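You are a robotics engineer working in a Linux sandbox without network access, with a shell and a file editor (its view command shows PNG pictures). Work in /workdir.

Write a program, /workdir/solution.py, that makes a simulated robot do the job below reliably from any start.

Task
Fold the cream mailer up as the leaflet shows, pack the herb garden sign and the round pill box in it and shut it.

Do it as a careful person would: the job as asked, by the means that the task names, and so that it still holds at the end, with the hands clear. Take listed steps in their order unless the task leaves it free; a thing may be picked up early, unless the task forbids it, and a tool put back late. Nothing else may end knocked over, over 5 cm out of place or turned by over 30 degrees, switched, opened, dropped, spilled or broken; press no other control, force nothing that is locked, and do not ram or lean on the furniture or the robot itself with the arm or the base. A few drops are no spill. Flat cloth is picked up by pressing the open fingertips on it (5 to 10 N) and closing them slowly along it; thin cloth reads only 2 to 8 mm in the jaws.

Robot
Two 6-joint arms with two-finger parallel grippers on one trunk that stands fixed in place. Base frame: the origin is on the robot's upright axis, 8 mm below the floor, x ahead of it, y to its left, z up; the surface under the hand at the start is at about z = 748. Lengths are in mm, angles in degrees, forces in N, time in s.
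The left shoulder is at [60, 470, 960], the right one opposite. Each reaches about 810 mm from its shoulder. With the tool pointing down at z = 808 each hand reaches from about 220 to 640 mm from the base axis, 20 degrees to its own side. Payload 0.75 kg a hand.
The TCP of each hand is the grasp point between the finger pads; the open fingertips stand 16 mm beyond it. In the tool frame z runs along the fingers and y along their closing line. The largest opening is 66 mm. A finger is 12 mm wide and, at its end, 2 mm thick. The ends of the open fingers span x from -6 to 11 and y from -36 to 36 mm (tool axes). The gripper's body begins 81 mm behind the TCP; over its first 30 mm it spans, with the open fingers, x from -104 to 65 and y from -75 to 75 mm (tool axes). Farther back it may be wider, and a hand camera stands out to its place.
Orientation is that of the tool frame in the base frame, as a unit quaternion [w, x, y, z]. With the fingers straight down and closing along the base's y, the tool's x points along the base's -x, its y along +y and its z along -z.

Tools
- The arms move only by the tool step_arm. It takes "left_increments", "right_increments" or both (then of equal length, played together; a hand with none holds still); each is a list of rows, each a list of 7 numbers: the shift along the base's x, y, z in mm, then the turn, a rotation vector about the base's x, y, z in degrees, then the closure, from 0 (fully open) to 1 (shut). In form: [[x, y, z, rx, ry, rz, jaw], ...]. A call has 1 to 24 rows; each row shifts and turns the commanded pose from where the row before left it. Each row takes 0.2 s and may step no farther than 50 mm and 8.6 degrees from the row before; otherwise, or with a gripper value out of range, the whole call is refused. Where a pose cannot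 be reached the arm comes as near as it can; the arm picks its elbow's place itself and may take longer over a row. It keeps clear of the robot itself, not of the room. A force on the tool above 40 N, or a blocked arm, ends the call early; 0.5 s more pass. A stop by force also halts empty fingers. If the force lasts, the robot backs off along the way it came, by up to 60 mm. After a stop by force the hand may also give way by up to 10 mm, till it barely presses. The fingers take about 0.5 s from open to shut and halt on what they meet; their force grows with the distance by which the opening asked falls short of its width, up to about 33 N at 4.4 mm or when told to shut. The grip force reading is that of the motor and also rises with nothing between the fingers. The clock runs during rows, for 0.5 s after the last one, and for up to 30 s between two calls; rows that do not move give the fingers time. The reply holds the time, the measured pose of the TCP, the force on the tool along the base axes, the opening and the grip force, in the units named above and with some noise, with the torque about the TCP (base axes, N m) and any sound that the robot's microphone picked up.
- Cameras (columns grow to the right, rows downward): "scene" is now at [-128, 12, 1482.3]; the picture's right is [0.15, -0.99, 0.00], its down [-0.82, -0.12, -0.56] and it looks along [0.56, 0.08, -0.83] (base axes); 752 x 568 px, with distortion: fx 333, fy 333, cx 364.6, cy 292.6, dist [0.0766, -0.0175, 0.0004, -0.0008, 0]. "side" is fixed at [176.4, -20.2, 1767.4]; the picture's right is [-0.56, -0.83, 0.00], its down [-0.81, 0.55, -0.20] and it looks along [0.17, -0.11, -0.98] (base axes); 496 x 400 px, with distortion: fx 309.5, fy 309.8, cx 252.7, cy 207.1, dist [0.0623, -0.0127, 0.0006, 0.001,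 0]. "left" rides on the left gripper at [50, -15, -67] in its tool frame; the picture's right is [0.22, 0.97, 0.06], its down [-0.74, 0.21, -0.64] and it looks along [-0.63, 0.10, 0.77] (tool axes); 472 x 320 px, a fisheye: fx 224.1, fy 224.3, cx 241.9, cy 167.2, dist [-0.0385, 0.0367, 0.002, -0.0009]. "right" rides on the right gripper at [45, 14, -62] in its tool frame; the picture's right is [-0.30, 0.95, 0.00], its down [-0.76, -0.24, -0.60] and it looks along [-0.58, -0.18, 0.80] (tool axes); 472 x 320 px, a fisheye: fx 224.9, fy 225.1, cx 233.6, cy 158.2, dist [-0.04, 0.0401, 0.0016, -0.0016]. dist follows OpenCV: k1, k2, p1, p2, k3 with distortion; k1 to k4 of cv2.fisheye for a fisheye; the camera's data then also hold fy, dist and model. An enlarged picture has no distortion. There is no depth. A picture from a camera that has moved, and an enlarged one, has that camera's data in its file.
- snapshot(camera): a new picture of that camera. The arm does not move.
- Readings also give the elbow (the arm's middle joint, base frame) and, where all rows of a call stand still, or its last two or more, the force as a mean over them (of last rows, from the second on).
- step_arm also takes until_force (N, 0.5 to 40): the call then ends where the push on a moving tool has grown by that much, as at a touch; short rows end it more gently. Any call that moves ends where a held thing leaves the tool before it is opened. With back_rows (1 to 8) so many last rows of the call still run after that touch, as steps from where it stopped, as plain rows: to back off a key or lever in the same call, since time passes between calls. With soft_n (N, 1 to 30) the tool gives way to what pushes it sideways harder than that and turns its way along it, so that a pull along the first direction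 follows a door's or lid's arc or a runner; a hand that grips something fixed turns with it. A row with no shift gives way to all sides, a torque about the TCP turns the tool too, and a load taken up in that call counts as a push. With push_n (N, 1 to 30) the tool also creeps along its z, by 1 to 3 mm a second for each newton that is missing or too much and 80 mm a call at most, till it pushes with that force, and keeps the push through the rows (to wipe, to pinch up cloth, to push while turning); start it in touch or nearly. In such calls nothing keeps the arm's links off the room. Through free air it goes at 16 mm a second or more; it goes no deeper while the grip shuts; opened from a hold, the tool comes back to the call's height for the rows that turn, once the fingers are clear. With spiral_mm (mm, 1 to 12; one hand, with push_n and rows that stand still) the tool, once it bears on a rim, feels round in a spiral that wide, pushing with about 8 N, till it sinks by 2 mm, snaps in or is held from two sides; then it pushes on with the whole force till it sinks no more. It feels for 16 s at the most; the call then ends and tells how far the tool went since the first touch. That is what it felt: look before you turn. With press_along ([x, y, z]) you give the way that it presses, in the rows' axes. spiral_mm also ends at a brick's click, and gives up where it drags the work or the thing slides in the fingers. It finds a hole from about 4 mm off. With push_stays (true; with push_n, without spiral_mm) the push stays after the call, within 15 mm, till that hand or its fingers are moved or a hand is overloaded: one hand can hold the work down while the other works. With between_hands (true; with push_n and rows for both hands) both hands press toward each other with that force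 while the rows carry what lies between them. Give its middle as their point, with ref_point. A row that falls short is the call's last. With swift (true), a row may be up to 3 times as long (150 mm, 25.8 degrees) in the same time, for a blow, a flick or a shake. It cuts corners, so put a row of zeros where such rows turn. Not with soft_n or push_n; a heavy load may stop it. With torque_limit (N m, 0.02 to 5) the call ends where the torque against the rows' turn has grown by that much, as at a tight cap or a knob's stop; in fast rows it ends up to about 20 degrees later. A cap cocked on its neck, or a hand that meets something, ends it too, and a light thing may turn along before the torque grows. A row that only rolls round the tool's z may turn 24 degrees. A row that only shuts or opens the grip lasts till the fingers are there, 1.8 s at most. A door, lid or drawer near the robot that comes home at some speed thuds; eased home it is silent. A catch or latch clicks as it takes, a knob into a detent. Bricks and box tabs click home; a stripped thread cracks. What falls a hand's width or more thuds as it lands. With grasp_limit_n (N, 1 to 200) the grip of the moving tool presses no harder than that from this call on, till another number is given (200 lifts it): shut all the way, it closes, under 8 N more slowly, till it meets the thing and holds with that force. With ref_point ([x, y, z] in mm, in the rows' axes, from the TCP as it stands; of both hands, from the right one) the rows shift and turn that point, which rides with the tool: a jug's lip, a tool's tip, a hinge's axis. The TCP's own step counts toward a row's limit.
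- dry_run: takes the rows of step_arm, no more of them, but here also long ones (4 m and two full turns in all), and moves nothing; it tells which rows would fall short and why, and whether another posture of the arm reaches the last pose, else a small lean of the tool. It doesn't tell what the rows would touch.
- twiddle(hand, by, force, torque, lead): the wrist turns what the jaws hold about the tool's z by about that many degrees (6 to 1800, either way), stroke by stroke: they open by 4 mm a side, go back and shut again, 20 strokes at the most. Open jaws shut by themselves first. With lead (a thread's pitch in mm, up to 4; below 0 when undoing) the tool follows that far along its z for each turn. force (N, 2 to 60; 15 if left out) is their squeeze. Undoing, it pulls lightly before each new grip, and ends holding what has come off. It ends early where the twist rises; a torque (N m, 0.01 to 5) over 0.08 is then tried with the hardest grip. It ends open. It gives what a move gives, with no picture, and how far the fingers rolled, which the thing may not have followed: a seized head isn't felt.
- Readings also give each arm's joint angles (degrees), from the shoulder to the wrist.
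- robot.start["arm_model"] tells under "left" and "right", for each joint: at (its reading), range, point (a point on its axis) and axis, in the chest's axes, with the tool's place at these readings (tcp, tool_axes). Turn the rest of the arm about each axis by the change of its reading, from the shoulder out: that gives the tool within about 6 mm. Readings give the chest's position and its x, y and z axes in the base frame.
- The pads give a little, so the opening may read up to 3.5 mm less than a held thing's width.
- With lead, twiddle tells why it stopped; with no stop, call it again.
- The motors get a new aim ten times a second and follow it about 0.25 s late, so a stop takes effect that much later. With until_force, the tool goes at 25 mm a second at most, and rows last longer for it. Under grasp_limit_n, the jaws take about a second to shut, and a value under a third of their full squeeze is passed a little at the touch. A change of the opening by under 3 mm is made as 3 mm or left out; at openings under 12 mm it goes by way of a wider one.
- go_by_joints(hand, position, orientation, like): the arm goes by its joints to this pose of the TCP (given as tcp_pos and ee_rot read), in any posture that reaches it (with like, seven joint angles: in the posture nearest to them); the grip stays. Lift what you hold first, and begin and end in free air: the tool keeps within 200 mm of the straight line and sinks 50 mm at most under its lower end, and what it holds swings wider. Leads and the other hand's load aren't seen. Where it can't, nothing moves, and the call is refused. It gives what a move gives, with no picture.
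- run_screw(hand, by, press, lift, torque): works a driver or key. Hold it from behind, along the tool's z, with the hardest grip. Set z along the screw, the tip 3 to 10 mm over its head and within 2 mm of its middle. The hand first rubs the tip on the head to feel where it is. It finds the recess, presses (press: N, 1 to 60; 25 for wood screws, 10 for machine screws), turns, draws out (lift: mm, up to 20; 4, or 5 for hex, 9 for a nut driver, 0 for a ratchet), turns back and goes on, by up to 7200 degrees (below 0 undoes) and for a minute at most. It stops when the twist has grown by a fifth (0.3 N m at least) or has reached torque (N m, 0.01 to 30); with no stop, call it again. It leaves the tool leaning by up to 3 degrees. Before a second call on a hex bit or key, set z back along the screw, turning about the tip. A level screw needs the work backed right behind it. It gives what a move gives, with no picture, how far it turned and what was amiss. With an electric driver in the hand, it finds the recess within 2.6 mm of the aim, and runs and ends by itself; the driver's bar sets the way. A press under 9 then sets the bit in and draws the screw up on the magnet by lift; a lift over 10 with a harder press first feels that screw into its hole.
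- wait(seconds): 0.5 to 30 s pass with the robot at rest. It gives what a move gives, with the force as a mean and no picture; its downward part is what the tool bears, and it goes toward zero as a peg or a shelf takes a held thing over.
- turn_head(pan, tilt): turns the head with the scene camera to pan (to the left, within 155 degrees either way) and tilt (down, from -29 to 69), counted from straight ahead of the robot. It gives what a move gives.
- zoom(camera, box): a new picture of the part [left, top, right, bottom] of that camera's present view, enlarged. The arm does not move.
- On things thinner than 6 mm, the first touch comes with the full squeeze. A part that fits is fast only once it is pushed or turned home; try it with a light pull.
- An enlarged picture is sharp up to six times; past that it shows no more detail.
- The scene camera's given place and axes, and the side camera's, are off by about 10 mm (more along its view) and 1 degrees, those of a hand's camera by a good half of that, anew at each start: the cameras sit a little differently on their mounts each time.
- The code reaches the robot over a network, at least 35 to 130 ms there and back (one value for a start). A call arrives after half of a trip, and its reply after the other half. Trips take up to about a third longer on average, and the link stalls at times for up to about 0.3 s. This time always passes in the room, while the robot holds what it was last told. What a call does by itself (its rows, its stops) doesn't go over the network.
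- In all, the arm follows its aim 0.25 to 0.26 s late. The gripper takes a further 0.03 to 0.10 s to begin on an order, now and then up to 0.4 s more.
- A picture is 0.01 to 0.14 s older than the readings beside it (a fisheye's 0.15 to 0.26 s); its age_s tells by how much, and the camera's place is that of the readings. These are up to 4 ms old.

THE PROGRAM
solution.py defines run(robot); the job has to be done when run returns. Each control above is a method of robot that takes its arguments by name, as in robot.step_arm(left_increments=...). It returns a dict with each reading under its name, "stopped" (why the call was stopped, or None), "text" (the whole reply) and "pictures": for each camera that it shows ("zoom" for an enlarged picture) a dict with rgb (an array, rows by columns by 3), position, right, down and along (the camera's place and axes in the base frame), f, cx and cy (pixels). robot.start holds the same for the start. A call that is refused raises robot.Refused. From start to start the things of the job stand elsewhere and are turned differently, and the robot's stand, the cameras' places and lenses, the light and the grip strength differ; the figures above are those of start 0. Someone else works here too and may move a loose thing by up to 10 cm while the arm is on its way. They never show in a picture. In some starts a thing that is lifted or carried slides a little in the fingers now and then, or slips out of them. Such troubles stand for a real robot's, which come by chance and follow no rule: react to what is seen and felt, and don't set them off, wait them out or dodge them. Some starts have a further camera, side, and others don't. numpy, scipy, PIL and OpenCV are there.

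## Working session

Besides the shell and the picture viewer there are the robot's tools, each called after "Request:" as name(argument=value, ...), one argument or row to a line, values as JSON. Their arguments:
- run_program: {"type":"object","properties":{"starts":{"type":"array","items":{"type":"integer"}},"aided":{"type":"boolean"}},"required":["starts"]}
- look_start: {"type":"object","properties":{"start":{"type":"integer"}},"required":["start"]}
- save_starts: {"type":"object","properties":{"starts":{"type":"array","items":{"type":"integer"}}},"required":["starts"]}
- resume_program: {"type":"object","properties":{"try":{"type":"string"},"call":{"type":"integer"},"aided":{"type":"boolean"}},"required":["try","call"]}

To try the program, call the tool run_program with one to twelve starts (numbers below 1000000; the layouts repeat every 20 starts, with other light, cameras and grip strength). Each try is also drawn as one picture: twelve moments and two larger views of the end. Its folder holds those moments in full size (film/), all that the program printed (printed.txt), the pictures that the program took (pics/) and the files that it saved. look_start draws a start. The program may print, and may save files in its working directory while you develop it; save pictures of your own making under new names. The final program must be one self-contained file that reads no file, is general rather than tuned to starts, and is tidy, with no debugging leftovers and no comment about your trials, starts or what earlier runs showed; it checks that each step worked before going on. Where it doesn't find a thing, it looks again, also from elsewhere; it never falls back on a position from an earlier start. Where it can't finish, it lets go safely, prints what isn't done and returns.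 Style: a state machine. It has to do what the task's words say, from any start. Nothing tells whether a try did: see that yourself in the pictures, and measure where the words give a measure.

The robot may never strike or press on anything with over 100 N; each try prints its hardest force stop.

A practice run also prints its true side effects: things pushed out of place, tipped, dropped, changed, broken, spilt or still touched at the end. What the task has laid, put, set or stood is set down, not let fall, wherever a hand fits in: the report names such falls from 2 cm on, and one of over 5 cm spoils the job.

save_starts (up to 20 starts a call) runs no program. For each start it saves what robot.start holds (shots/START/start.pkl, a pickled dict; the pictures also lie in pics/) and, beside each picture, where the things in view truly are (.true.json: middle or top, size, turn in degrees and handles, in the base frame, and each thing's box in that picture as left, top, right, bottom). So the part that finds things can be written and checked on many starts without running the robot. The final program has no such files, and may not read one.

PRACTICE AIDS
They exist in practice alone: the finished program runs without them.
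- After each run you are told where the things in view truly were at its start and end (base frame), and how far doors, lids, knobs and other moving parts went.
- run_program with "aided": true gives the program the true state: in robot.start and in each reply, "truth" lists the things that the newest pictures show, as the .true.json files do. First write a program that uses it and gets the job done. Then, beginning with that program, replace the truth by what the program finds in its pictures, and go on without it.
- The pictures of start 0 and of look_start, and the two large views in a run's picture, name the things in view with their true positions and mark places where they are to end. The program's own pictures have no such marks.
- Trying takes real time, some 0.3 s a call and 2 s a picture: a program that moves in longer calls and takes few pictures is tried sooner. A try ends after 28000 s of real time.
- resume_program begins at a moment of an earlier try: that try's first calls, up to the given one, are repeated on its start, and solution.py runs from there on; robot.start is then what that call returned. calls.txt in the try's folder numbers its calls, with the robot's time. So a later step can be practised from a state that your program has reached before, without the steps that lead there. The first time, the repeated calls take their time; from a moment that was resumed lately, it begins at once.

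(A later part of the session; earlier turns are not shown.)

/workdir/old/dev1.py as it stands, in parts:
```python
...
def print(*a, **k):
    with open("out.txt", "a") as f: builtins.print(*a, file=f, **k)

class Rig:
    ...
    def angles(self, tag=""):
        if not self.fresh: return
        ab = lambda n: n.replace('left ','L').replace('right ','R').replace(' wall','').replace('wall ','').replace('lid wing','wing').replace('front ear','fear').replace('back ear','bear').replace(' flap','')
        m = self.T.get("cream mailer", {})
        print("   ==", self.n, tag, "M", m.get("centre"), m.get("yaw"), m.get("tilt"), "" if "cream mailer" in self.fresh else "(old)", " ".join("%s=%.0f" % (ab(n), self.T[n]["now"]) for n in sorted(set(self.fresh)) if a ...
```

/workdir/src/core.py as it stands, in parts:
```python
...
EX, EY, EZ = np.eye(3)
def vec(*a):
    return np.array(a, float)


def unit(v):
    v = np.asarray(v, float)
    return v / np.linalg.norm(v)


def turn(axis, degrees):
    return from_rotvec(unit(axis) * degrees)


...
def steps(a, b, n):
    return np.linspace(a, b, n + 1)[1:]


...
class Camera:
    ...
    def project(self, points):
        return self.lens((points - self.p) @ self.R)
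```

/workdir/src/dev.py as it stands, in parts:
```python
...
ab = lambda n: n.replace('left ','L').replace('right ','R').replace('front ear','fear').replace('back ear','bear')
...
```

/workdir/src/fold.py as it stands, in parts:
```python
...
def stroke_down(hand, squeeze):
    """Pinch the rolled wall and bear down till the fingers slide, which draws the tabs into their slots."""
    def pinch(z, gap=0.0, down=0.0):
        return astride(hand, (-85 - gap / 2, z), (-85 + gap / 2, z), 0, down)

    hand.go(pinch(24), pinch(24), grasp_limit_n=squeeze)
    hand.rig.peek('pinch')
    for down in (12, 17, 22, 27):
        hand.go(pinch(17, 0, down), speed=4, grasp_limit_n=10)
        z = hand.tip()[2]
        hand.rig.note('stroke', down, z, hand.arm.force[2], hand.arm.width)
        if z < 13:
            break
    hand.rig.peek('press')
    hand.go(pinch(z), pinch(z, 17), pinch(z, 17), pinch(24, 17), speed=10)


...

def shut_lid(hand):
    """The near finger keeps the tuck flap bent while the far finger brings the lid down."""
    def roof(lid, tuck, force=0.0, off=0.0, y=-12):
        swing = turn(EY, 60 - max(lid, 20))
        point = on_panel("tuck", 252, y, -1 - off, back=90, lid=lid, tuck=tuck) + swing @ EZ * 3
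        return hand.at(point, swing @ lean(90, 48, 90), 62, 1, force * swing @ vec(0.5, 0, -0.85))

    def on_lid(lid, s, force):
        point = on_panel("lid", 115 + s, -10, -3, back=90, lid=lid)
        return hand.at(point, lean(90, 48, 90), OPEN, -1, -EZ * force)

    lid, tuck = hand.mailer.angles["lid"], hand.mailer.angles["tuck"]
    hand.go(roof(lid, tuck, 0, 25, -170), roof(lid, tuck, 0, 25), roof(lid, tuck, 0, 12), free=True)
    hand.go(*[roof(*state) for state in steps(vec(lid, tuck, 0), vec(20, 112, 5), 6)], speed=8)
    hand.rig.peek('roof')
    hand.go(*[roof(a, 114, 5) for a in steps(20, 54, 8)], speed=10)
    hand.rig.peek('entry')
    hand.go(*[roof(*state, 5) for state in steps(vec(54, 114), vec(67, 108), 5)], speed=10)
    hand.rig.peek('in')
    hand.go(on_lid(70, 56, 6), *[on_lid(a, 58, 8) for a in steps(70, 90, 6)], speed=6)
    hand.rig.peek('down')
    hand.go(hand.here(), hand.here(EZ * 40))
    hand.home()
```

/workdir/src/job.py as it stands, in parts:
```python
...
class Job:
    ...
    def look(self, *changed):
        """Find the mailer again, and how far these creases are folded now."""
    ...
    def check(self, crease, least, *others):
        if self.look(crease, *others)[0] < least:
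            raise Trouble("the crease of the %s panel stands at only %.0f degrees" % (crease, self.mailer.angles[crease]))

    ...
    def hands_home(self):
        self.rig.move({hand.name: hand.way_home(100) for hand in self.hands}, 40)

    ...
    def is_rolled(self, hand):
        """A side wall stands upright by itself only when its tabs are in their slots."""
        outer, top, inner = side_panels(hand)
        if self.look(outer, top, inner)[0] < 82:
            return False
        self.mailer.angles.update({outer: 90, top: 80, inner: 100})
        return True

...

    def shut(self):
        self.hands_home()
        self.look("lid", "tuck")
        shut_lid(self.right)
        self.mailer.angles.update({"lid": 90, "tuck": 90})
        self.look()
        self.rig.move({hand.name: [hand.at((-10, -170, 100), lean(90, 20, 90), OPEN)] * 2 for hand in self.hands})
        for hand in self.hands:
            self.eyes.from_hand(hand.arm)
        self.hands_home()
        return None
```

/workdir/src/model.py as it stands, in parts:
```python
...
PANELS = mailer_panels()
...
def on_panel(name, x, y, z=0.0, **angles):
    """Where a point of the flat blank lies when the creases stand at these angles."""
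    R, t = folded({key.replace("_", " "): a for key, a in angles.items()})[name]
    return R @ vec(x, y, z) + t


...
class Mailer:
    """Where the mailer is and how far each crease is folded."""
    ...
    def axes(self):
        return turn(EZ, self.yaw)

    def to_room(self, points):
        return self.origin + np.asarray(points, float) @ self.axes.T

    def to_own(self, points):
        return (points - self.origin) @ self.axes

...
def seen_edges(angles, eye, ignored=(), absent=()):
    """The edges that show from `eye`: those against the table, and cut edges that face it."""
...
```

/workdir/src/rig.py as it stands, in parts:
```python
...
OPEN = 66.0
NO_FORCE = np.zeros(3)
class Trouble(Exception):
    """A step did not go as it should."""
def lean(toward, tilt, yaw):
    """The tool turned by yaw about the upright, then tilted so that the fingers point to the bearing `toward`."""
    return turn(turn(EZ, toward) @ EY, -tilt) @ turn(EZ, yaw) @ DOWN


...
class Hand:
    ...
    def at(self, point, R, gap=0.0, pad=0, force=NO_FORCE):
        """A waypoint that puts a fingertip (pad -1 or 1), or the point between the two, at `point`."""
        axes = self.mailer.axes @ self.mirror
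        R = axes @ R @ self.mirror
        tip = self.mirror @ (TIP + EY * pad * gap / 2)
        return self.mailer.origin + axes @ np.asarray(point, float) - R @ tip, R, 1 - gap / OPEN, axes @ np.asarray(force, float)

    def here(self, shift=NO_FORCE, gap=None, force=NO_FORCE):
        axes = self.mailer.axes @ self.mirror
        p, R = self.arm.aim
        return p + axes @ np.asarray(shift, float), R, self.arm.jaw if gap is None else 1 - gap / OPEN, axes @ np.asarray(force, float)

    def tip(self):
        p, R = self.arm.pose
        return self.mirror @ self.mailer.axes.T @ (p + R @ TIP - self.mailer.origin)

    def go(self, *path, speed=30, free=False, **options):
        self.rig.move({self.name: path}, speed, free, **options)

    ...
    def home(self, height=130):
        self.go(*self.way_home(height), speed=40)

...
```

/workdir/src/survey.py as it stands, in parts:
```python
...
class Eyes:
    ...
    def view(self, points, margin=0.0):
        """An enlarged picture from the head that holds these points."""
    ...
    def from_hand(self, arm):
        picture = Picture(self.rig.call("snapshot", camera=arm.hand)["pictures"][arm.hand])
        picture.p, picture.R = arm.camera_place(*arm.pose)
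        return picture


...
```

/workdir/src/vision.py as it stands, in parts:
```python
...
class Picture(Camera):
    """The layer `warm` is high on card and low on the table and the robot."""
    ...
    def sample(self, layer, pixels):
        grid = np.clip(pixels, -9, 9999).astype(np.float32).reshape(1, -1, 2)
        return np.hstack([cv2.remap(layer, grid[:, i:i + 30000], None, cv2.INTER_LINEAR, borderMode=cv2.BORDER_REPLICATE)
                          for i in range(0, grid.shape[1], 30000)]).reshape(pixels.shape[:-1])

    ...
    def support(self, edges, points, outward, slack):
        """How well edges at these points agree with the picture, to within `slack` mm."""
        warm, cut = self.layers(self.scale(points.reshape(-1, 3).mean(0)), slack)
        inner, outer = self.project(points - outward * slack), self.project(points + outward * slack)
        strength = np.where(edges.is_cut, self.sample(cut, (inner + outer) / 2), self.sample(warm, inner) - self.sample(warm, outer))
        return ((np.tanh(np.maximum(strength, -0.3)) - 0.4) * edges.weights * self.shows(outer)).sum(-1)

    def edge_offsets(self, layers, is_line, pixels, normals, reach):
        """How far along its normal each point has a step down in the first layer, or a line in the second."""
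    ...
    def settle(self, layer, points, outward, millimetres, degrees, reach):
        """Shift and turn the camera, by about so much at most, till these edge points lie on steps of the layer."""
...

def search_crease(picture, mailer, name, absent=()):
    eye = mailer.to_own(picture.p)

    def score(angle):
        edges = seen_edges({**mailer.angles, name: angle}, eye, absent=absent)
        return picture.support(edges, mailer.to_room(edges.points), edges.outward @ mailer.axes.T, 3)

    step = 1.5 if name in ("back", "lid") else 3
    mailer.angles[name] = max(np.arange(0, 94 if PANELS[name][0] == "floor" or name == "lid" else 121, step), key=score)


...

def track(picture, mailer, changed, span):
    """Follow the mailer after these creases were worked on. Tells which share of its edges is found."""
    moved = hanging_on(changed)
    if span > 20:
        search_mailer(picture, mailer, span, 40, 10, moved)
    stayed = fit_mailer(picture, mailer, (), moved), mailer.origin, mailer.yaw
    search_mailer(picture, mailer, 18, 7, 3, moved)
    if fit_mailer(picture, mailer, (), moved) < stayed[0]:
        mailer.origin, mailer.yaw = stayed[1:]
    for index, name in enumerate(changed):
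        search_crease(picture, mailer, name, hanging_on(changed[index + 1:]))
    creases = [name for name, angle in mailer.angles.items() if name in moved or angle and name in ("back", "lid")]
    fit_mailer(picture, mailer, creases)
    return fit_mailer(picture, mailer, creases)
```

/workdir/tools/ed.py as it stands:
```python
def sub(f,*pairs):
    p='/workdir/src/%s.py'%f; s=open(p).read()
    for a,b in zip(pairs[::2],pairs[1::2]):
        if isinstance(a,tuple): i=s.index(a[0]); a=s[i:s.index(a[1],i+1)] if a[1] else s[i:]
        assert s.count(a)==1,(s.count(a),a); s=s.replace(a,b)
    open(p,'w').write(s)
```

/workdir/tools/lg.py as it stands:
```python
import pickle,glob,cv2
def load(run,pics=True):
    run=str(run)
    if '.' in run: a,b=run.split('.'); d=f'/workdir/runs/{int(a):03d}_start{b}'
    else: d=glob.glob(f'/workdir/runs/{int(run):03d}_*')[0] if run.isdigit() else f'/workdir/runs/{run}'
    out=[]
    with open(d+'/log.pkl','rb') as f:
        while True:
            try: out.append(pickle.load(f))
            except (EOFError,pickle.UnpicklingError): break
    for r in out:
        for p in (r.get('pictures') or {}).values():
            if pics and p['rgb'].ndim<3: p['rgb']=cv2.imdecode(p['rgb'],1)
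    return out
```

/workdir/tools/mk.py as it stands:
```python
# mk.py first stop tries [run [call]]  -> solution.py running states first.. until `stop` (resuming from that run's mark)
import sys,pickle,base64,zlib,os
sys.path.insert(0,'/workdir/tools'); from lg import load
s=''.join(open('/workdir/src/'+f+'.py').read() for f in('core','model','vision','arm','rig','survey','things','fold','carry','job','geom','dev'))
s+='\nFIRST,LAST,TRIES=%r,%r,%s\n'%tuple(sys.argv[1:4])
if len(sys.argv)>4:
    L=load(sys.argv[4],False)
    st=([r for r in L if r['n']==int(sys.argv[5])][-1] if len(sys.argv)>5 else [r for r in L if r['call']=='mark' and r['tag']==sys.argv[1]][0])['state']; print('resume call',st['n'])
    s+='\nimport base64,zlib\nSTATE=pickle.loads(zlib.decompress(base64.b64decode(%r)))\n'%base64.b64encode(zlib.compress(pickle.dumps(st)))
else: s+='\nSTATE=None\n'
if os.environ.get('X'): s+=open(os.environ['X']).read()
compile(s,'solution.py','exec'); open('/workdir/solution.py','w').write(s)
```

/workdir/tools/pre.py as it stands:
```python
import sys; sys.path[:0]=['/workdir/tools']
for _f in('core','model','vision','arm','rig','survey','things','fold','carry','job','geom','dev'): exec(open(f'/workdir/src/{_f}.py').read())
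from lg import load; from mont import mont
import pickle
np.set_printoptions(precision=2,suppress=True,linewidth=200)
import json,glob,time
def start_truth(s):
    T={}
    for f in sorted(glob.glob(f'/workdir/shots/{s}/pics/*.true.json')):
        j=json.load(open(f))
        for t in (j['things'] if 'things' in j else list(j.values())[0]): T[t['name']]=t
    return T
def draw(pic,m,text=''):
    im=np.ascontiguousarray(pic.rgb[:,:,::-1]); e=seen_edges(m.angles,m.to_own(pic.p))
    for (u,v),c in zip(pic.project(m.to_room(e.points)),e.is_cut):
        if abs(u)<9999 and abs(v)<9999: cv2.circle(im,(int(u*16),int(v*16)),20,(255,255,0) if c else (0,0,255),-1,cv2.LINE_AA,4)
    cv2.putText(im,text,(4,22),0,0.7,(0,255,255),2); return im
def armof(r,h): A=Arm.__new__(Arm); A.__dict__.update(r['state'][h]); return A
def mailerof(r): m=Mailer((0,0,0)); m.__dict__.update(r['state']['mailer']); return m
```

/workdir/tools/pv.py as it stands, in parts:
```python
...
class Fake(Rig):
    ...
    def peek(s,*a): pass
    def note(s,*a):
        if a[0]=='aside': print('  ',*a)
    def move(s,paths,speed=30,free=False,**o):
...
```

```bash
cd /workdir && cat > tmp/s2.py <<'E'
exec(open('/workdir/tools/pre.py').read())
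D=pickle.load(open('/workdir/tmp/shut.pkl','rb')); ims=[]
for run,(pics,md) in D.items():
    m=Mailer((0,0,0)); m.__dict__.update(md); m.angles.update({'lid':90,'tuck':90,'back':90,'front':90,'left wing':90,'right wing':90})
    if run=='59.2': print({ab(k):round(v) for k,v in md['angles'].items()})
    for d,p,R in pics:
        P=Picture(d); P.p,P.R=p,R
        def score(**a):
            e=seen_edges({**m.angles,**a},m.to_own(P.p))
            return P.support(e,m.to_room(e.points),e.outward@m.axes.T,3), e.weights.sum()
        print(run,' '.join('%d:%.0f'%(a,score(lid=a)[0]) for a in (90,87,84,80,75,65,45,25,10)),'| out',' '.join('%d:%.0f'%(a,score(lid=a,tuck=61)[0]) for a in (85,65,45,25,10)),'n %.0f'%score()[1])
        if run in('59.2','59.7','62.14'): ims.append(cv2.resize(draw(P,m,run),(560,400)))
cv2.imwrite('/workdir/tmp/m.png',np.vstack([np.hstack(ims[i:i+3]) for i in range(0,9,3)]))
E
python3 tmp/s2.py
```

```text
{'floor': 0, 'front': 90, 'back': 90, 'lid': 90, 'tuck': 90, 'Lfear': 84, 'Lbear': 90, 'Lwing': 90, 'Louter': 90, 'Ltop': 80, 'Linner': 100, 'Rfear': 84, 'Rbear': 88, 'Rwing': 90, 'Router': 90, 'Rtop': 80, 'Rinner': 100}
59.2 90:165 87:166 84:166 80:169 75:169 65:163 45:176 25:96 10:76 | out 85:132 65:161 45:176 25:87 10:74 n 314
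59.2 90:76 87:91 84:76 80:56 75:42 65:24 45:20 25:4 10:4 | out 85:58 65:21 45:15 25:3 10:10 n 266
59.2 90:100 87:112 84:88 80:67 75:59 65:33 45:45 25:20 10:21 | out 85:72 65:35 45:42 25:21 10:27 n 277
59.3 90:171 87:171 84:171 80:175 75:174 65:165 45:182 25:102 10:89 | out 85:136 65:163 45:182 25:94 10:88 n 314
59.3 90:111 87:126 84:109 80:92 75:80 65:49 45:54 25:38 10:33 | out 85:87 65:51 45:51 25:32 10:42 n 276
59.3 90:95 87:107 84:96 80:80 75:67 65:38 45:37 25:27 10:21 | out 85:73 65:40 45:38 25:20 10:30 n 275
59.7 90:161 87:162 84:162 80:165 75:164 65:155 45:169 25:98 10:80 | out 85:110 65:154 45:169 25:91 10:78 n 329
59.7 90:64 87:77 84:63 80:45 75:34 65:10 45:11 25:-3 10:-6 | out 85:48 65:13 45:12 25:-9 10:-4 n 276
59.7 90:70 87:83 84:70 80:51 75:42 65:13 45:20 25:3 10:-8 | out 85:48 65:13 45:17 25:-4 10:-2 n 283
59.8 90:166 87:166 84:166 80:169 75:169 65:160 45:170 25:97 10:80 | out 85:132 65:158 45:171 25:89 10:79 n 327
59.8 90:51 87:60 84:45 80:31 75:22 65:4 45:7 25:-3 10:-12 | out 85:25 65:6 45:3 25:-10 10:-7 n 278
59.8 90:78 87:90 84:80 80:63 75:46 65:20 45:29 25:13 10:11 | out 85:58 65:27 45:30 25:11 10:15 n 277
59.19 90:178 87:178 84:178 80:182 75:181 65:171 45:186 25:107 10:89 | out 85:143 65:170 45:186 25:98 10:87 n 333
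59.19 90:83 87:97 84:87 80:73 75:66 65:34 45:37 25:17 10:9 | out 85:64 65:36 45:31 25:12 10:13 n 281
59.19 90:22 87:16 84:34 80:32 75:26 65:19 45:16 25:1 10:-11 | out 85:10 65:22 45:18 25:8 10:-17 n 267
62.14 90:83 87:83 84:82 80:82 75:79 65:70 45:84 25:111 10:124 | out 85:32 65:70 45:87 25:104 10:112 n 335
62.14 90:20 87:28 84:16 80:8 75:-1 65:-6 45:2 25:19 10:20 | out 85:-5 65:-4 45:2 25:20 10:25 n 278
62.14 90:21 87:30 84:24 80:18 75:8 65:-7 45:4 25:20 10:14 | out 85:3 65:0 45:6 25:14 10:20 n 282
```

View /workdir/tmp/m.png

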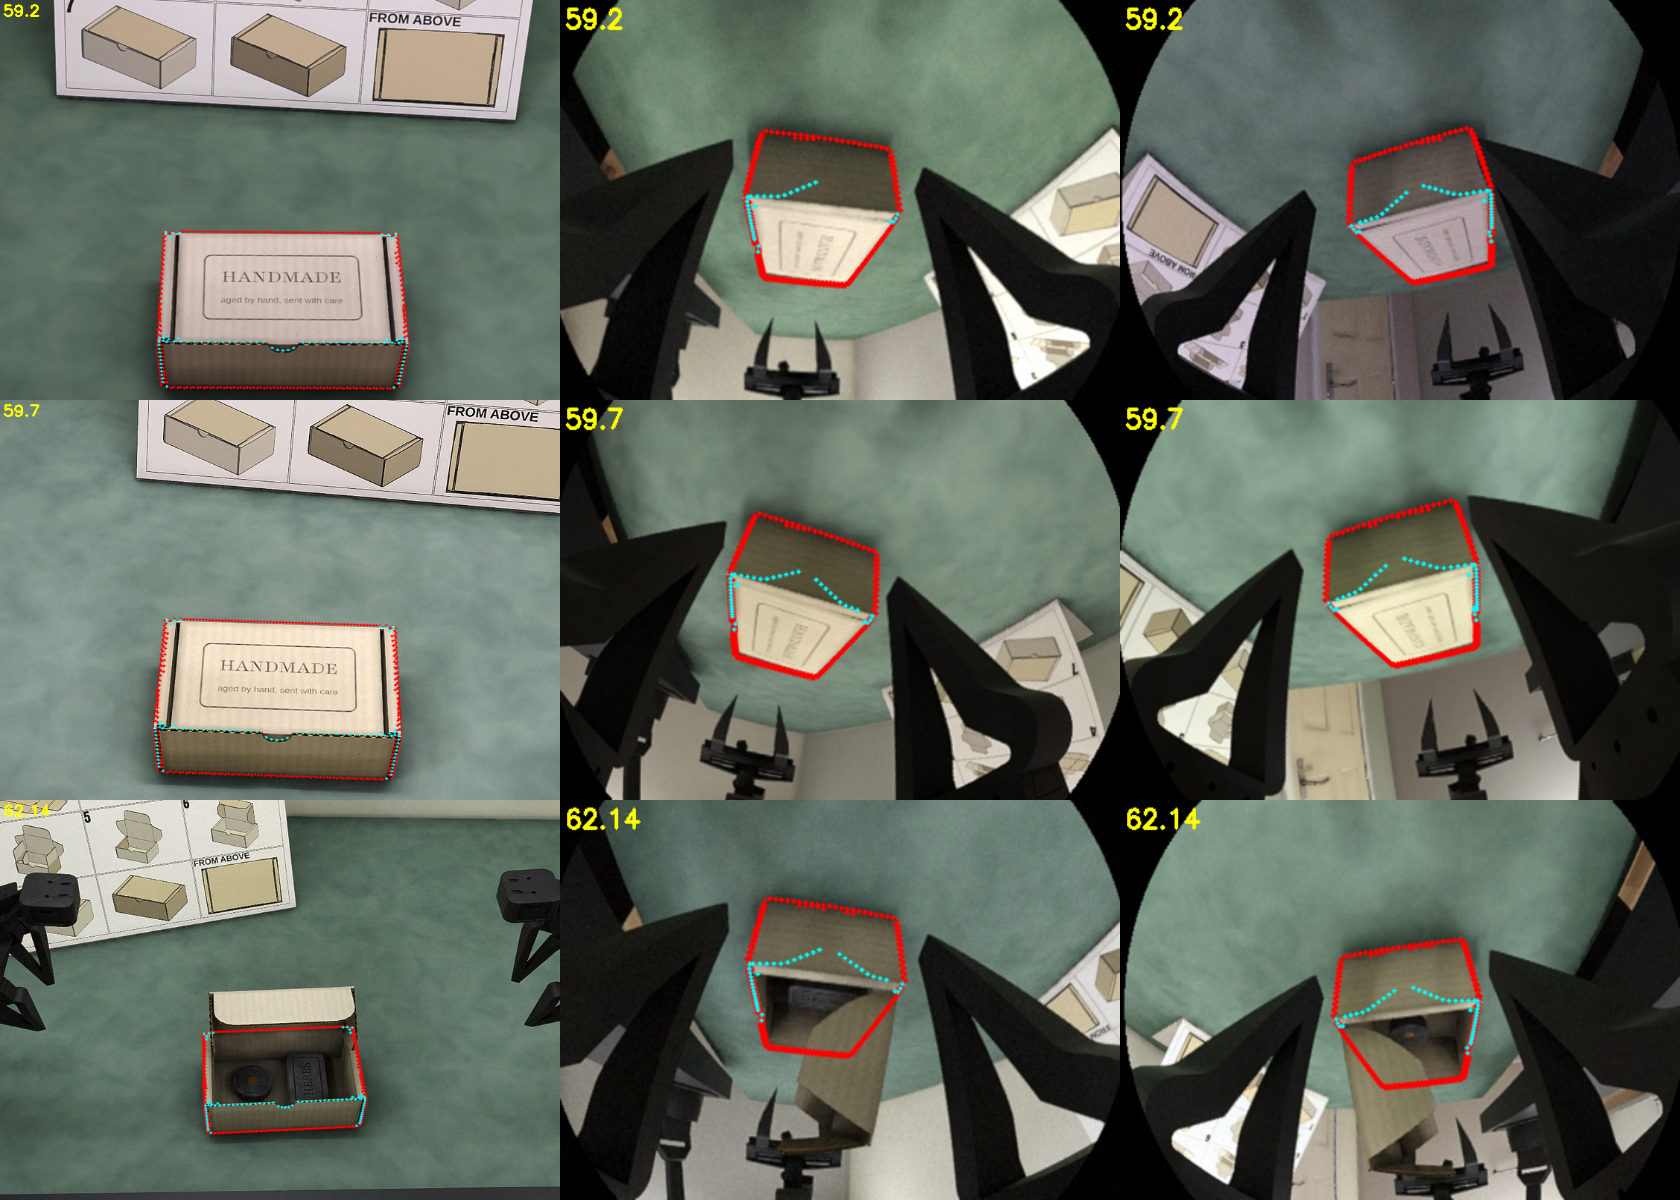

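```bash
cd /workdir && python3 - <<'E'
exec(open('tools/ed.py').read())
sub('fold',('def shut_lid(hand):',None),'''def roof(hand, lid, tuck, gap, force=NO_FORCE, off=0.0, y=-12):
    """A waypoint with the near fingertip on the tuck flap and the far one behind the lid."""
    swing = turn(EY, min(40, 29 + gap / 2 - lid))
    point = on_panel("tuck", 221 + gap / 2, y, -1 - off, back=90, lid=lid, tuck=tuck) + swing @ EZ * 3
    return hand.at(point, swing @ lean(90, 48, 90), gap, 1, force)


def come_over_lid(hand, gap):
    lid, tuck = hand.mailer.angles["lid"], hand.mailer.angles["tuck"]
    hand.go(*[roof(hand, lid, tuck, gap, NO_FORCE, off + gap / 6, y) for off, y in ((14, -170), (14, -12), (3, -12))], free=True)
    return lid, tuck


def crease_lid(hand):
    """Bear down on the lid's edge, which keeps the box from sliding, and carry it forward."""
    lid, _ = come_over_lid(hand, 20)
    hand.go(roof(hand, lid, 92, 20, -EZ * 11), speed=5)
    hand.rig.peek('edge')
    hand.go(*[roof(hand, a, 92, 20, np.interp(a, (15, 48), (11, 4)) * vec(-0.2, 0, -1)) for a in steps(lid, 48, 10)], speed=10)
    hand.rig.peek('bent')
    hand.go(*[roof(hand, a, 80, 20) for a in steps(48, 20, 4)], *[roof(hand, 20, 60, 20, off=20, y=y) for y in (-12, -190)], speed=20)


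def tuck_in(hand):
    """The near finger keeps the tuck flap bent while the far finger brings the lid down."""
    def bent(lid, tuck, force=5.0):
        return roof(hand, lid, tuck, 62, turn(EY, 30 - lid) @ EZ * -force)

    lid, tuck = come_over_lid(hand, 62)
    first = min(lid + 8, 45)
    hand.go(*[bent(*state) for state in steps(vec(lid, tuck, 0), vec(first, 112, 5), 6)], speed=8)
    hand.rig.peek('roof')
    hand.go(*[bent(a, 114) for a in steps(first, 54, 7)], speed=10)
    hand.rig.peek('entry')
    hand.go(*[bent(*state) for state in steps(vec(54, 114), vec(67, 108), 5)], speed=10)
    hand.rig.peek('in')


def press_lid(hand, lid):
    """Tells whether the lid went all the way down."""
    def on_lid(a, force=0.0, rise=0.0):
        return hand.at(on_panel("lid", 172, -10, -3, back=90, lid=a) + EZ * rise, lean(90, 48, 90), OPEN, -1, -EZ * force)

    if hand.tip()[1] < -100:
        hand.go(on_lid(lid, rise=45), on_lid(lid, rise=10), free=True)
    hand.go(on_lid(lid, 6), *[on_lid(a, 8) for a in steps(lid, 90, 6)], speed=6)
    if hand.tip()[2] > 67:
        hand.go(on_lid(90, 15), speed=6)
    hand.rig.peek('down')
    hand.rig.note('lid', hand.tip())
    down = hand.tip()[2] < 70
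    hand.go(hand.here(), hand.here(EZ * 40))
    hand.home()
    return down
''',
'''        if z < 13:
            break''','''        if z < 13 or "click" in hand.rig.heard:
            break''')
sub('vision',('def search_crease(','    step = 1.5 if'),'''def search_crease(pictures, mailer, name, absent=()):
    def score(picture, angle):
        edges = seen_edges({**mailer.angles, name: angle}, mailer.to_own(picture.p), absent=absent)
        return picture.support(edges, mailer.to_room(edges.points), edges.outward @ mailer.axes.T, 3)

''',
'''    mailer.angles[name] = max(np.arange(0, 94 if PANELS[name][0] == "floor" or name == "lid" else 121, step), key=score)
''','''    top = 76 if name == "lid" else 94 if PANELS[name][0] == "floor" else 121
    mailer.angles[name] = max(np.arange(0, top, step), key=lambda angle: sum(score(picture, angle) for picture in pictures))
''','search_crease(picture, mailer, name, hanging_on','search_crease([picture], mailer, name, hanging_on',
'''def track(picture''','''def shows_shut(picture, mailer):
    """Seen from a side, nothing stands out over the front, back and far edges of a shut box's top."""
    far = -np.sign(mailer.to_own(picture.p)[1])
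    corners = mailer.to_room([(x, y * far, 61.5) for x, y in ((-55.5, -89), (-55.5, 89), (55.5, 89), (55.5, -89))])
    points, outward = [], []
    for a, b in zip(corners, corners[1:]):
        points += list(np.linspace(a, b, 22)[1:-1])
        outward += [far * unit(np.cross(b - a, a - picture.p))] * 20
    picture.debug = picture.settle(picture.warm, np.array(points), np.array(outward), 2, 0.4, 5) / len(points)
    return picture.debug > 0.85


def track(picture''')
sub('job',('    def shut(self):',None),'''    def is_shut(self):
        """Look at the box from both sides. If it is not shut, see how its lid stands."""
        self.mailer.angles.update({"lid": 90, "tuck": 90})
        track(self.eyes.view(np.vstack(self.mailer.corners()), 100), self.mailer, (), 100)
        self.rig.move({hand.name: [hand.at((-10, -170, 110), lean(90, 20, 90), OPEN)] * 2 for hand in self.hands})
        pictures = [self.eyes.from_hand(hand.arm) for hand in self.hands]
        self.hands_home()
        shut = [shows_shut(picture, self.mailer) for picture in pictures]
        self.rig.note('shut', [picture.debug for picture in pictures])
        if any(shut):
            return True
        pictures.append(self.eyes.view(np.vstack(self.mailer.corners()), 100))
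        self.mailer.angles["tuck"] = 65
        for crease in ("lid", "tuck"):
            search_crease(pictures, self.mailer, crease)
        return False

    def shut(self):
        self.hands_home()
        self.look()
        if self.mailer.angles["lid"] < 12:
            crease_lid(self.right)
            self.check("lid", 12, "tuck")
        if self.mailer.angles["lid"] < 66:
            tuck_in(self.right)
        pressed = press_lid(self.right, 70)
        if not self.is_shut() or not pressed:
            raise Trouble("the lid is not shut")
        return None
''',
'''        self.mailer.angles.update({outer: 90, top: 80, inner: 100})''','''        self.mailer.angles.update({outer: 90, top: 80, inner: 100, hand.name + " front ear": 90, hand.name + " back ear": 90})''')
sub('fold','def press_lid(hand, lid):','def press_lid(hand, lid=70):')
sub('job','press_lid(self.right, 70)','press_lid(self.right)')
E
cat > tmp/s3.py <<'E'
exec(open('/workdir/tools/pre.py').read())
D=pickle.load(open('/workdir/tmp/shut.pkl','rb')); ims=[]
for run,(pics,md) in D.items():
    m=Mailer((0,0,0)); m.__dict__.update(md); m.angles.update({k:90 for k in m.angles if 'ear' in k})
    PP=[]
    for d,p,R in pics:
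        P=Picture(d); P.p,P.R=p,R; PP.append(P)
    t=time.time(); sh=track(PP[0],m,(),100)
    print(run,'%.2f %.1fs'%(sh,time.time()-t),[(shows_shut(P,m),round(P.debug,2)) for P in PP[1:]],end=' ')
    m.angles['tuck']=65
    for c in('lid','tuck'): search_crease(PP,m,c)
    print(m.angles['lid'],m.angles['tuck'])
E
python3 tmp/s3.py; sed -n 1,200p tools/pv.py | grep -n -E "shut|def look|def check|is_rolled" 
```

```text
59.2 0.56 0.3s [(np.False_, np.float64(0.6)), (np.True_, np.float64(0.93))] 40.5 111
59.3 0.63 0.3s [(np.False_, np.float64(0.75)), (np.False_, np.float64(0.68))] 40.5 108
59.7 0.56 0.3s [(np.False_, np.float64(0.6)), (np.False_, np.float64(0.62))] 39.0 111
59.8 0.61 0.3s [(np.False_, np.float64(0.6)), (np.False_, np.float64(0.6))] 39.0 111
59.19 0.58 0.3s [(np.False_, np.float64(0.57)), (np.False_, np.float64(0.58))] 40.5 12
62.14 0.44 0.2s [(np.False_, np.float64(0.28)), (np.False_, np.float64(0.28))] 16.5 66
42:  ('fold_wing',['front','{h} wing'],{'{h} wing':90}),('shut_lid',['lid'],{})): effect(*e)
```

```bash
cd /workdir && cat > tmp/s4.py <<'E'
exec(open('/workdir/tools/pre.py').read())
D=pickle.load(open('/workdir/tmp/shut.pkl','rb')); ims=[]
for run in ('59.2','59.7','59.19'):
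    pics,md=D[run]
    m=Mailer((0,0,0)); m.__dict__.update(md)
    for d,p,R in pics[1:]:
        P=Picture(d); P.p,P.R=p,R
        far = -np.sign(m.to_own(P.p)[1])
        corners = m.to_room([(x, y * far, 61.5) for x, y in ((-55.5, -89), (-55.5, 89), (55.5, 89), (55.5, -89))])
        pts,out=[],[]
        for a, b in zip(corners, corners[1:]):
            pts += list(np.linspace(a, b, 22)[1:-1]); out += [far * unit(np.cross(b - a, a - P.p))] * 20
        pts=np.array(pts); out=np.array(out); px=P.project(pts); n=P.project(pts+out)-px; n/=np.linalg.norm(n,axis=1)[:,None]
        f,o=P.edge_offsets((P.warm,P.warm),np.zeros(60,bool),px,n,5)
        print(run,' | '.join(' '.join('%.1f'%o[i] if f[i] else 'x' for i in range(k,k+20,3)) for k in (0,20,40)))
        w=cv2.cvtColor(np.clip((P.warm-np.median(P.warm))*50+110,0,255).astype(np.uint8),cv2.COLOR_GRAY2BGR); w=cv2.resize(w,None,fx=3,fy=3)
        for q,nn in zip(px*3+1,n): cv2.line(w,tuple(q.astype(int)),tuple((q+nn*7).astype(int)),(0,0,255))
        c=(px.mean(0)*3).astype(int); ims.append(w[c[1]-200:c[1]+160,c[0]-240:c[0]+240])
cv2.imwrite('/workdir/tmp/m.png',np.vstack([np.hstack(ims[i::2]) for i in range(2)]))
E
python3 tmp/s4.py
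```

```text
59.2 -0.4 0.6 1.5 -2.4 0.4 0.1 0.7 | 1.9 2.0 1.6 1.6 1.8 1.2 1.3 | -0.5 -0.7 -0.7 -0.8 -0.8 -1.0 -0.6
59.2 -0.9 0.2 1.4 -2.4 0.5 0.9 0.1 | 1.8 1.2 1.6 1.3 1.3 1.2 1.0 | -0.2 -0.2 -0.6 -0.4 -0.2 -0.1 0.0
59.7 0.4 1.9 1.2 -1.9 1.4 1.5 1.9 | 2.1 1.9 1.9 1.6 1.9 1.5 1.5 | -1.5 -1.4 -1.5 -1.6 -1.8 -1.8 -1.6
59.7 -0.2 -0.1 -0.2 -2.8 -0.1 0.7 0.5 | 2.1 1.9 2.5 2.0 1.9 2.0 1.8 | -0.1 -0.3 -0.2 -0.4 -0.4 -0.4 0.1
59.19 -1.4 0.6 1.0 -1.7 0.7 0.8 1.1 | 2.0 1.9 1.9 1.9 1.6 1.5 2.0 | -0.3 -0.4 -0.3 -0.5 -0.4 -0.3 -0.3
59.19 -1.3 0.3 0.4 -3.4 0.5 0.6 -1.5 | -3.2 -3.2 -3.0 -2.9 -2.5 -2.2 -2.0 | -0.5 -0.3 -0.2 -0.1 -0.2 -0.4 0.0
```

View /workdir/tmp/m.png

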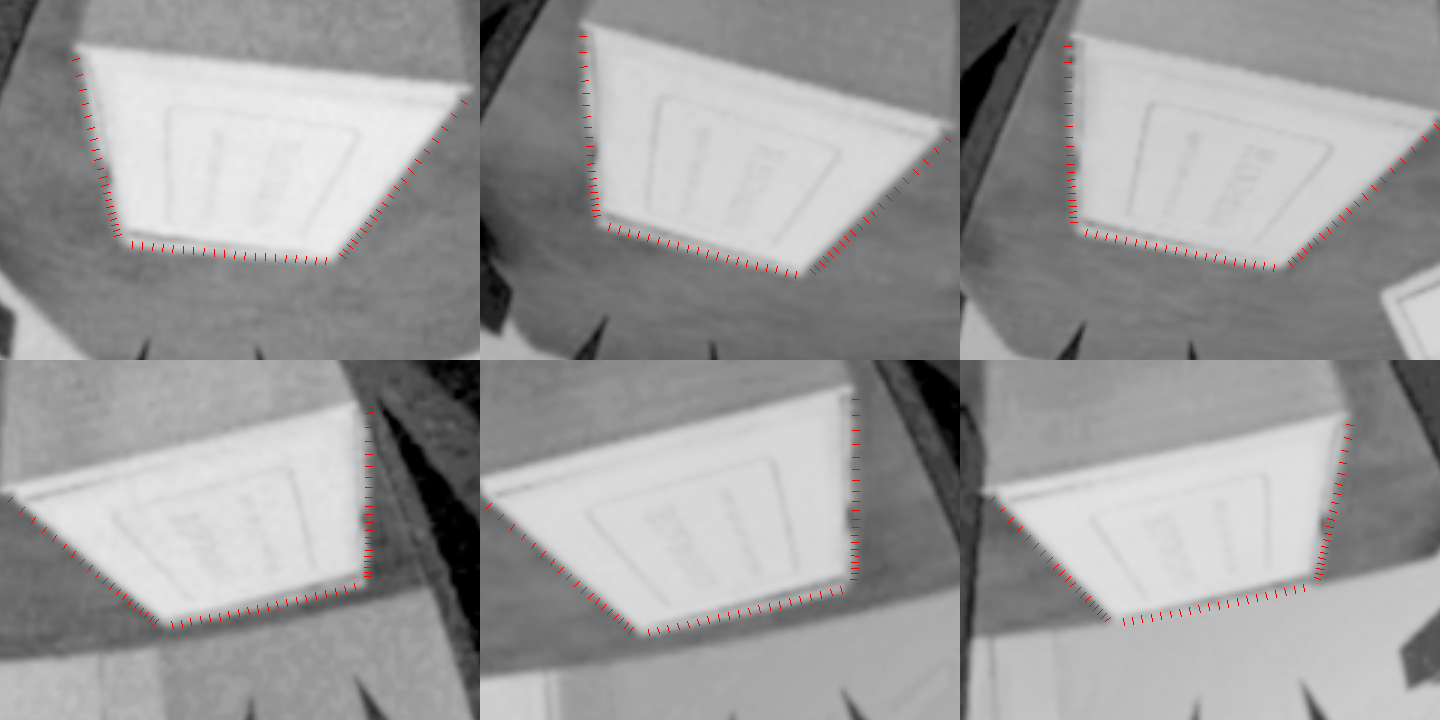

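```bash
cd /workdir && python3 - <<'E'
exec(open('tools/ed.py').read())
sub('vision',('    corners = mailer.to_room([(x, y * far, 61.5)','\n\ndef track(picture'),'''    corners = mailer.to_room(np.array([(-55.5, -85, 61.5), (-55.5, 89, 63), (55, 89, 63), (55, -85, 61)]) * (1, far, 1))
    falls = []
    for a, b in zip(corners, corners[1:]):
        points, outward = np.linspace(a, b, 22)[1:-1], far * unit(np.cross(b - a, a - picture.p))
        inside, outside = (picture.sample(picture.warm, picture.project(points + outward * way)) for way in (-5, 5))
        falls += list(inside - outside > 0.5)
    picture.debug = np.mean(falls)
    return np.mean(falls) > 0.88
''')
sub('job',('        pictures.append(self.eyes.view(np.vstack(self.mailer.corners()), 100))','        return False\n\n    def shut'),'''        self.mailer.angles["tuck"] = 60
        search_crease(pictures, self.mailer, "lid")
        if self.mailer.angles["lid"] < 35:
            self.look("lid", "tuck")
''','(-10, -170, 110)','(-10, -165, 120)')
E
sed -i "s/for c in('lid','tuck'): search_crease(PP,m,c)/search_crease(PP[1:],m,'lid')/" tmp/s3.py; python3 tmp/s3.py | sed 's/np.float64//g'; sed -n 25,70p tools/pv.py
```

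```text
59.2 0.56 0.3s [(np.True_, (1.0)), (np.True_, (1.0))] 52.5 65
59.3 0.63 0.3s [(np.True_, (1.0)), (np.True_, (1.0))] 75.0 65
59.7 0.56 0.2s [(np.True_, (1.0)), (np.True_, (1.0))] 75.0 65
59.8 0.61 0.3s [(np.True_, (1.0)), (np.True_, (1.0))] 33.0 65
59.19 0.58 0.3s [(np.True_, (1.0)), (np.False_, (0.67))] 60.0 65
62.14 0.44 0.2s [(np.False_, (0.52)), (np.False_, (0.52))] 16.5 65
        f=[f for f in traceback.extract_stack() if f.name not in('move','go','home','press','w')][-1]
        if worst: print("   ??",f.name,f.lineno,'|',N," ".join("%s%s"%(k,str(v).replace("'","").replace(", ",",")) for k,v in worst.items()))
        for h,rows in P.items():
            a=s.arms[h]; p,R,a.jaw,a.push=rows[-1]; a.aim=(p,R); a.read=a.to_read(p,R)
            if o.get('grasp_limit_n')==16: HELD[h]=48
            if o.get('grasp_limit_n')==200: HELD[h]=0
            a.width=max(66*(1-a.jaw),HELD.get(h,0))
def effect(name,skip,sets):
    f=globals()[name]
    def w(*a,**k):
        F=lambda n:n.format(h=a[0].name,w=a[1] if len(a)>1 else '')
        SKIP[:]=map(F,skip); r=f(*a,**k); job.mailer.angles.update({F(n):v for n,v in sets.items()}); SKIP[:]=[]; g.heard.append('click'); return r
    globals()[name]=w
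EARS=[f'{h} {w} ear' for h in HANDS for w in('front','back')]
for e in (('start_back_wall',['back'],{'back':6}),('raise_back_wall',['back'],{'back':38}),('set_back_wall',['back'],{'back':71}),('start_front_wall',['front'],{'front':12}),('raise_front_wall',['front'],{'front':70}),
  ('fold_ear',['{h} {w} ear'],{'{h} {w} ear':86}),('start_side',['{h} outer'],{'{h} inner':18}),('raise_side',['{h} outer'],{'{h} outer':44}),('crease_top',['{h} outer'],{'{h} top':53}),
  ('right_walls',EARS,{'front':90,'back':90}),('roll_side',['{h} outer']+EARS,{'{h} outer':90,'{h} top':82,'{h} inner':98}),('hold_front',['front'],{}),('leave_front',['front'],{}),('fold_tuck',['front','tuck'],{'tuck':61}),
  ('fold_wing',['front','{h} wing'],{'{h} wing':90}),('shut_lid',['lid'],{})): effect(*e)
def find_from_hand(eyes,hand,item,middle,span,enough=0):
    if span==24: item.origin=middle; item.yaw=job.mailer.yaw
    return True
for s in args[1:]:
    st=pickle.load(open(f'/workdir/shots/{s}/start.pkl','rb')); T=start_truth(s); g=Fake(st); job=Job(g); m=job.mailer; HELD={}
    pic=Picture(st['pictures']['scene']); search_mailer(pic,m,240,180,12); search_mailer(pic,m,16,6,4); fit_mailer(pic,m); own=m.to_own(pic.p),m.axes.T@pic.R
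    t=T['cream mailer']; m.origin=vec(*t['centre'][:2],t['foot_top_z'][0]); m.yaw=t['yaw']+90; pic.p,pic.R=m.to_room(own[0]),m.axes@own[1]
    for it in job.items: t=T[it.name]; it.origin=vec(*t['centre'][:2],m.origin[2]); it.yaw=t['yaw']; it.size=t['size'][0]/it.length
    job.table=tb=Table(pic,m); [tb.leave_out(i) for i in job.items]; o=tb.obstacles[1:]; tb.obstacles=np.vstack([tb.obstacles[:1],o[pic.sample(pic.red,pic.project(o))>np.percentile(pic.red,60)]]); job.look=lambda *c:[m.angles[n] for n in c]
    job.find_items=lambda:(job.both_to((290,-400,240),(90,10,90)),job.hands_home())
    state=job.back_wall; print('START',s)
    while state and state.__name__!=args[0]:
        if V: print('#',state.__name__,'%.0f'%g.t)
        n=state.__name__; state=state()
        if n in('align','centre'): print('  ',n,m.origin)
```

```bash
cd /workdir && sed -i "s/('shut_lid',\['lid'\],{}))/('crease_lid',['lid'],{'lid':20}),('tuck_in',['lid'],{'lid':68,'tuck':108}),('press_lid',['lid'],{'lid':90,'tuck':90}))/; s/    state=job.back_wall; print/    job.is_shut=lambda:True; state=job.back_wall; print/" tools/pv.py && python3 tools/pv.py end 3 2>&1 | tail -8; python3 tools/mk.py shut end 3 62.14
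```

```text
   ?? start_side 197 | 9 r:Router(0,tip+,8) r:Rtop(0,tip+,8) r:Rinner(0,tip-,8)
   ?? leave_box 184 | 12 r:Router(0,tip+,3) r:Rtop(0,tip+,3) r:Rinner(0,tip-,3)
   ?? release 83 | 2 r:Rtop(2,root+,1) r:Rinner(1,root+,1)
   ?? release 83 | 2 l:Ltop(2,root-,1) l:Linner(1,root-,1)
   ?? fold_tuck 342 | 18 r:Rwing(0,root-,17)
   ?? fold_tuck 344 | 26 r:Rwing(1,root-,0)
   ?? fold_wing 364 | 7 r:lid(0,tip-,6)
   ?? fold_wing 364 | 7 l:lid(0,tip+,6)
resume call 416
```

Request:
resume_program(
  try="runs/062_start14",
  call=416,
  aided=true,
)

```text
start 14: the program ran to its end; ended at 716 s after 53 calls; force stops 0; side effects: none; picture: runs/063_start14/film.png
truly, at the start (base frame, mm): cream mailer middle [339.0, 142.0, 734.0], turned -93.0 degrees; herb garden sign middle [334.0, -219.0, 740.0], turned -175.0 degrees; cream mailer inside top [343.0, 142.0, 735.0], turned -93.0 degrees; round pill box middle [245.0, 439.0, 741.0], turned 33.0 degrees; cream mailer left inner wall middle [348.0, 328.0, 734.0], turned to 0.0 degrees (shut 90.0, open 0.0); cream mailer left wall top middle [347.0, 295.0, 734.0], turned to 0.0 degrees (shut 90.0, open 0.0); cream mailer left outer wall middle [345.0, 261.0, 734.0], turned to -0.0 degrees (shut 90.0, open 0.0); cream mailer right inner wall middle [330.0, -43.0, 734.0], turned to 0.0 degrees (shut 90.0, open 0.0); cream mailer right wall top middle [332.0, -10.0, 734.0], turned to 0.0 degrees (shut 90.0, open 0.0); cream mailer right outer wall middle [333.0, 24.0, 734.0], turned to -0.0 degrees (shut 90.0, open 0.0); cream mailer left back ear middle [427.0, 247.0, 734.0], turned to 0.0 degrees (shut 90.0, open 0.0); cream mailer right front ear middle [251.0, 38.0, 734.0],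 turned to -0.0 degrees (shut 90.0, open 0.0); cream mailer left front ear middle [261.0, 255.0, 734.0], turned to -0.0 degrees (shut 90.0, open 0.0); cream mailer right back ear middle [417.0, 30.0, 734.0], turned to 0.0 degrees (shut 90.0, open 0.0); cream mailer left lid wing middle [512.0, 234.0, 734.0], turned to 0.0 degrees (shut 90.0, open 0.0); cream mailer front wall middle [255.0, 147.0, 734.0], turned to 0.0 degrees (shut 90.0, open 0.0)
truly, at the end (base frame, mm): cream mailer middle [230.0, 55.0, 734.0], turned -90.0 degrees; herb garden sign middle [235.0, 22.0, 743.0], turned 3.0 degrees; cream mailer inside top [234.0, 55.0, 735.0], turned -90.0 degrees; round pill box middle [228.0, 93.0, 744.0], turned -148.0 degrees; cream mailer left lid wing middle [240.0, 132.0, 834.0], turned to 89.6 degrees (shut 90.0, open 0.0); cream mailer left back ear middle [259.0, 140.0, 763.0], turned to 89.5 degrees (shut 90.0, open 0.0); cream mailer left wall top middle [230.0, 141.0, 795.0], turned to 82.6 degrees (shut 90.0, open 0.0); cream mailer lid middle [261.0, 55.0, 843.0], turned to 23.1 degrees (shut 90.0, open 0.0); cream mailer left outer wall middle [230.0, 144.0, 765.0], turned to 89.6 degrees (shut 90.0, open 0.0); cream mailer left inner wall middle [230.0, 137.0, 766.0], turned to 96.7 degrees (shut 90.0, open 0.0); cream mailer back wall middle [283.0, 55.0, 765.0], turned to 91.2 degrees (shut 90.0, open 0.0); cream mailer tuck flap middle [212.0, 55.0, 893.0], turned to 60.8 degrees (shut 90.0, open 0.0); cream mailer left front ear middle [200.0, 141.0, 763.0], turned to 89.5 degrees (shut 90.0, open 0.0); cream mailer right lid wing middle [240.0, -22.0, 834.0], turned to 89.6 degrees (shut 90.0, open 0.0); cream mailer front wall middle [176.0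, 55.0, 764.0], turned to 90.5 degrees (shut 90.0, open 0.0); cream mailer right back ear middle [259.0, -30.0, 763.0], turned to 89.5 degrees (shut 90.0, open 0.0)
truly, parts that move: cream mailer left inner wall turns from 90 (shut) to 0 (open) degrees: 0 at the start, 0 to 107.7 on the way, 96.7 at the end; cream mailer left wall top turns from 90 (shut) to 0 (open) degrees: 0 at the start, 0 to 99.3 on the way, 82.6 at the end; cream mailer left outer wall turns from 90 (shut) to 0 (open) degrees: -0 at the start, -0 to 90.4 on the way, 89.6 at the end; cream mailer right inner wall turns from 90 (shut) to 0 (open) degrees: 0 at the start, 0 to 109.9 on the way, 85.7 at the end; cream mailer right wall top turns from 90 (shut) to 0 (open) degrees: 0 at the start, 0 to 100.6 on the way, 93.6 at the end; cream mailer right outer wall turns from 90 (shut) to 0 (open) degrees: -0 at the start, -0 to 93.3 on the way, 89.6 at the end; cream mailer left back ear turns from 90 (shut) to 0 (open) degrees: 0 at the start, 0 to 93.5 on the way, 89.5 at the end; cream mailer right front ear turns from 90 (shut) to 0 (open) degrees: -0 at the start, -0 to 97.8 on the way, 89.5 at the end
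```

```bash
cd /workdir && cut -c1-150 runs/063_start14/out.txt
```

```text
# 416 t=0 shut
   look 418 0.54 [404.  -23.5] 2 off [ 5.9 -4.7] -0.5 
    420 r miss [ -1.9  -6.2 -19.6] F [ 5.5  2.2 -1.1] w 20.2
   == 421 edge off [ 2.9 -5.6] -1.5 lid=5
   == 423 bent off [-84.9   4.8] -20.5 back=91 lid=7
   look 425 0.15 [419.5 -35. ] -11 off [-105.4   -5.1] -9.1 lid=38/1 tuck=0/61
   look 426 0.63 [309.4 -15.4] -20 off [ 6.9 -2.4] 0.0 lid=2 tuck=61
TROUBLE the crease of the lid panel stands at only 2 degrees
   == 427 trouble off [ 6.9 -2.4] 0.0 
# 434 t=672 shut
   look 436 0.61 [309.1 -15.3] -20 off [ 7.1 -2.3] 0.1 
    438 r miss [  0.9  -5.5 -14.4] F [ 1.1 -0.5  1.8] w 19.2
   == 439 edge off [ 3.  -2.8] -0.9 lid=6
   !! 440 crease_lid ["right hand out of reach, approached as far as the arm can: row 10 (row 10: the arm can't take that pose from this posture; shor
   == 441 bent off [-45.8   2.8] -9.9 lid=26
   look 443 0.12 [286.3   6.5] -8 off [-20.1  -2.3] -20.9 lid=30/10 tuck=72/61
   look 444 0.56 [261.2  11.6] -29 off [ 6.4 -1.6] 0.2 lid=10 tuck=63/61
TROUBLE the crease of the lid panel stands at only 10 degrees
   == 445 trouble off [ 6.4 -1.6] 0.2 
# 452 t=696 shut
   look 454 0.53 [260.8  11.4] -29 off [ 6.7 -1.3] 0.1 
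    456 r miss [  2.1  -4.8 -15.1] F [0.6 0.6 0.8] w 19.2
   == 457 edge off [ 6.2 -0.5] 0.1 lid=16
   !! 458 crease_lid ["right hand out of reach, approached as far as the arm can: row 7 (row 7: the arm can't take that pose from this posture; short 
   == 460 bent off [-47.7  24.4] 29.1 TILT 2 lid=50
   !! 461 crease_lid ["right hand out of reach, approached as far as the arm can: row 5 (row 5: the arm can't take that pose from this posture; short 
TROUBLE a pose is out of the arm's reach
   == 462 trouble off [-48.1  23.1] 29.1 lid=32
GIVE UP
```

```bash
cd /workdir && python3 - <<'E'
exec(open('tools/ed.py').read())
sub('fold',('def roof(hand, lid','def press_lid('),'''def tuck_in(hand):
    """The near finger keeps the tuck flap bent while the far finger brings the lid down.

    The jaws open as the lid sinks, so that the two pushes cancel sideways and the box stays in its place.
    """
    def roof(lid, tuck, gap, share=1.0, off=0.0, y=-12):
        swing = turn(EY, min(40, 30 + gap / 2 - lid))
        point = on_panel("tuck", 221 + gap / 2, y, -1 - off, back=90, lid=lid, tuck=tuck) + swing @ EZ * 3
        force = vec(np.interp(lid, (15, 54), (-1, 1.5)), 0, -np.interp(lid, (15, 54), (7.5, 4.5)))
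        return hand.at(point, swing @ lean(90, 48, 90), gap, 1, share * force)

    def bent(lid):
        return vec(lid, np.interp(lid, (20, 54, 67), (108, 114, 108)), np.interp(lid, (18, 52), (34, 62)), 1)

    lid, tuck = hand.mailer.angles["lid"], hand.mailer.angles["tuck"]
    hand.go(*[roof(lid, tuck, 62, 0, off, y) for off, y in ((25, -170), (25, -12), (12, -12))], free=True)
    level, first = vec(lid + 3, 95, 58, 0.4), min(lid + 10, 50)
    hand.go(*[roof(*state) for state in (*steps(vec(lid, tuck, 62, 0), level, 4), *steps(level, bent(first), 5))], speed=8)
    hand.rig.peek('roof')
    hand.go(*[roof(*bent(a)) for a in steps(first, 54, 11)], speed=10)
    hand.rig.peek('entry')
    hand.go(*[roof(*bent(a)) for a in steps(54, 67, 5)], speed=10)
    hand.rig.peek('in')


''')
sub('job','''        if self.mailer.angles["lid"] < 12:
            crease_lid(self.right)
            self.check("lid", 12, "tuck")
''','')
E
sed -i "s/('crease_lid',\['lid'\],{'lid':20}),//" tools/pv.py; python3 tools/pv.py end 3 2>&1 | tail -3; python3 tools/mk.py shut end 3 62.14
```

```text
   ?? fold_tuck 344 | 26 r:Rwing(1,root-,0)
   ?? fold_wing 364 | 7 r:lid(0,tip-,6)
   ?? fold_wing 364 | 7 l:lid(0,tip+,6)
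resume call 416
```

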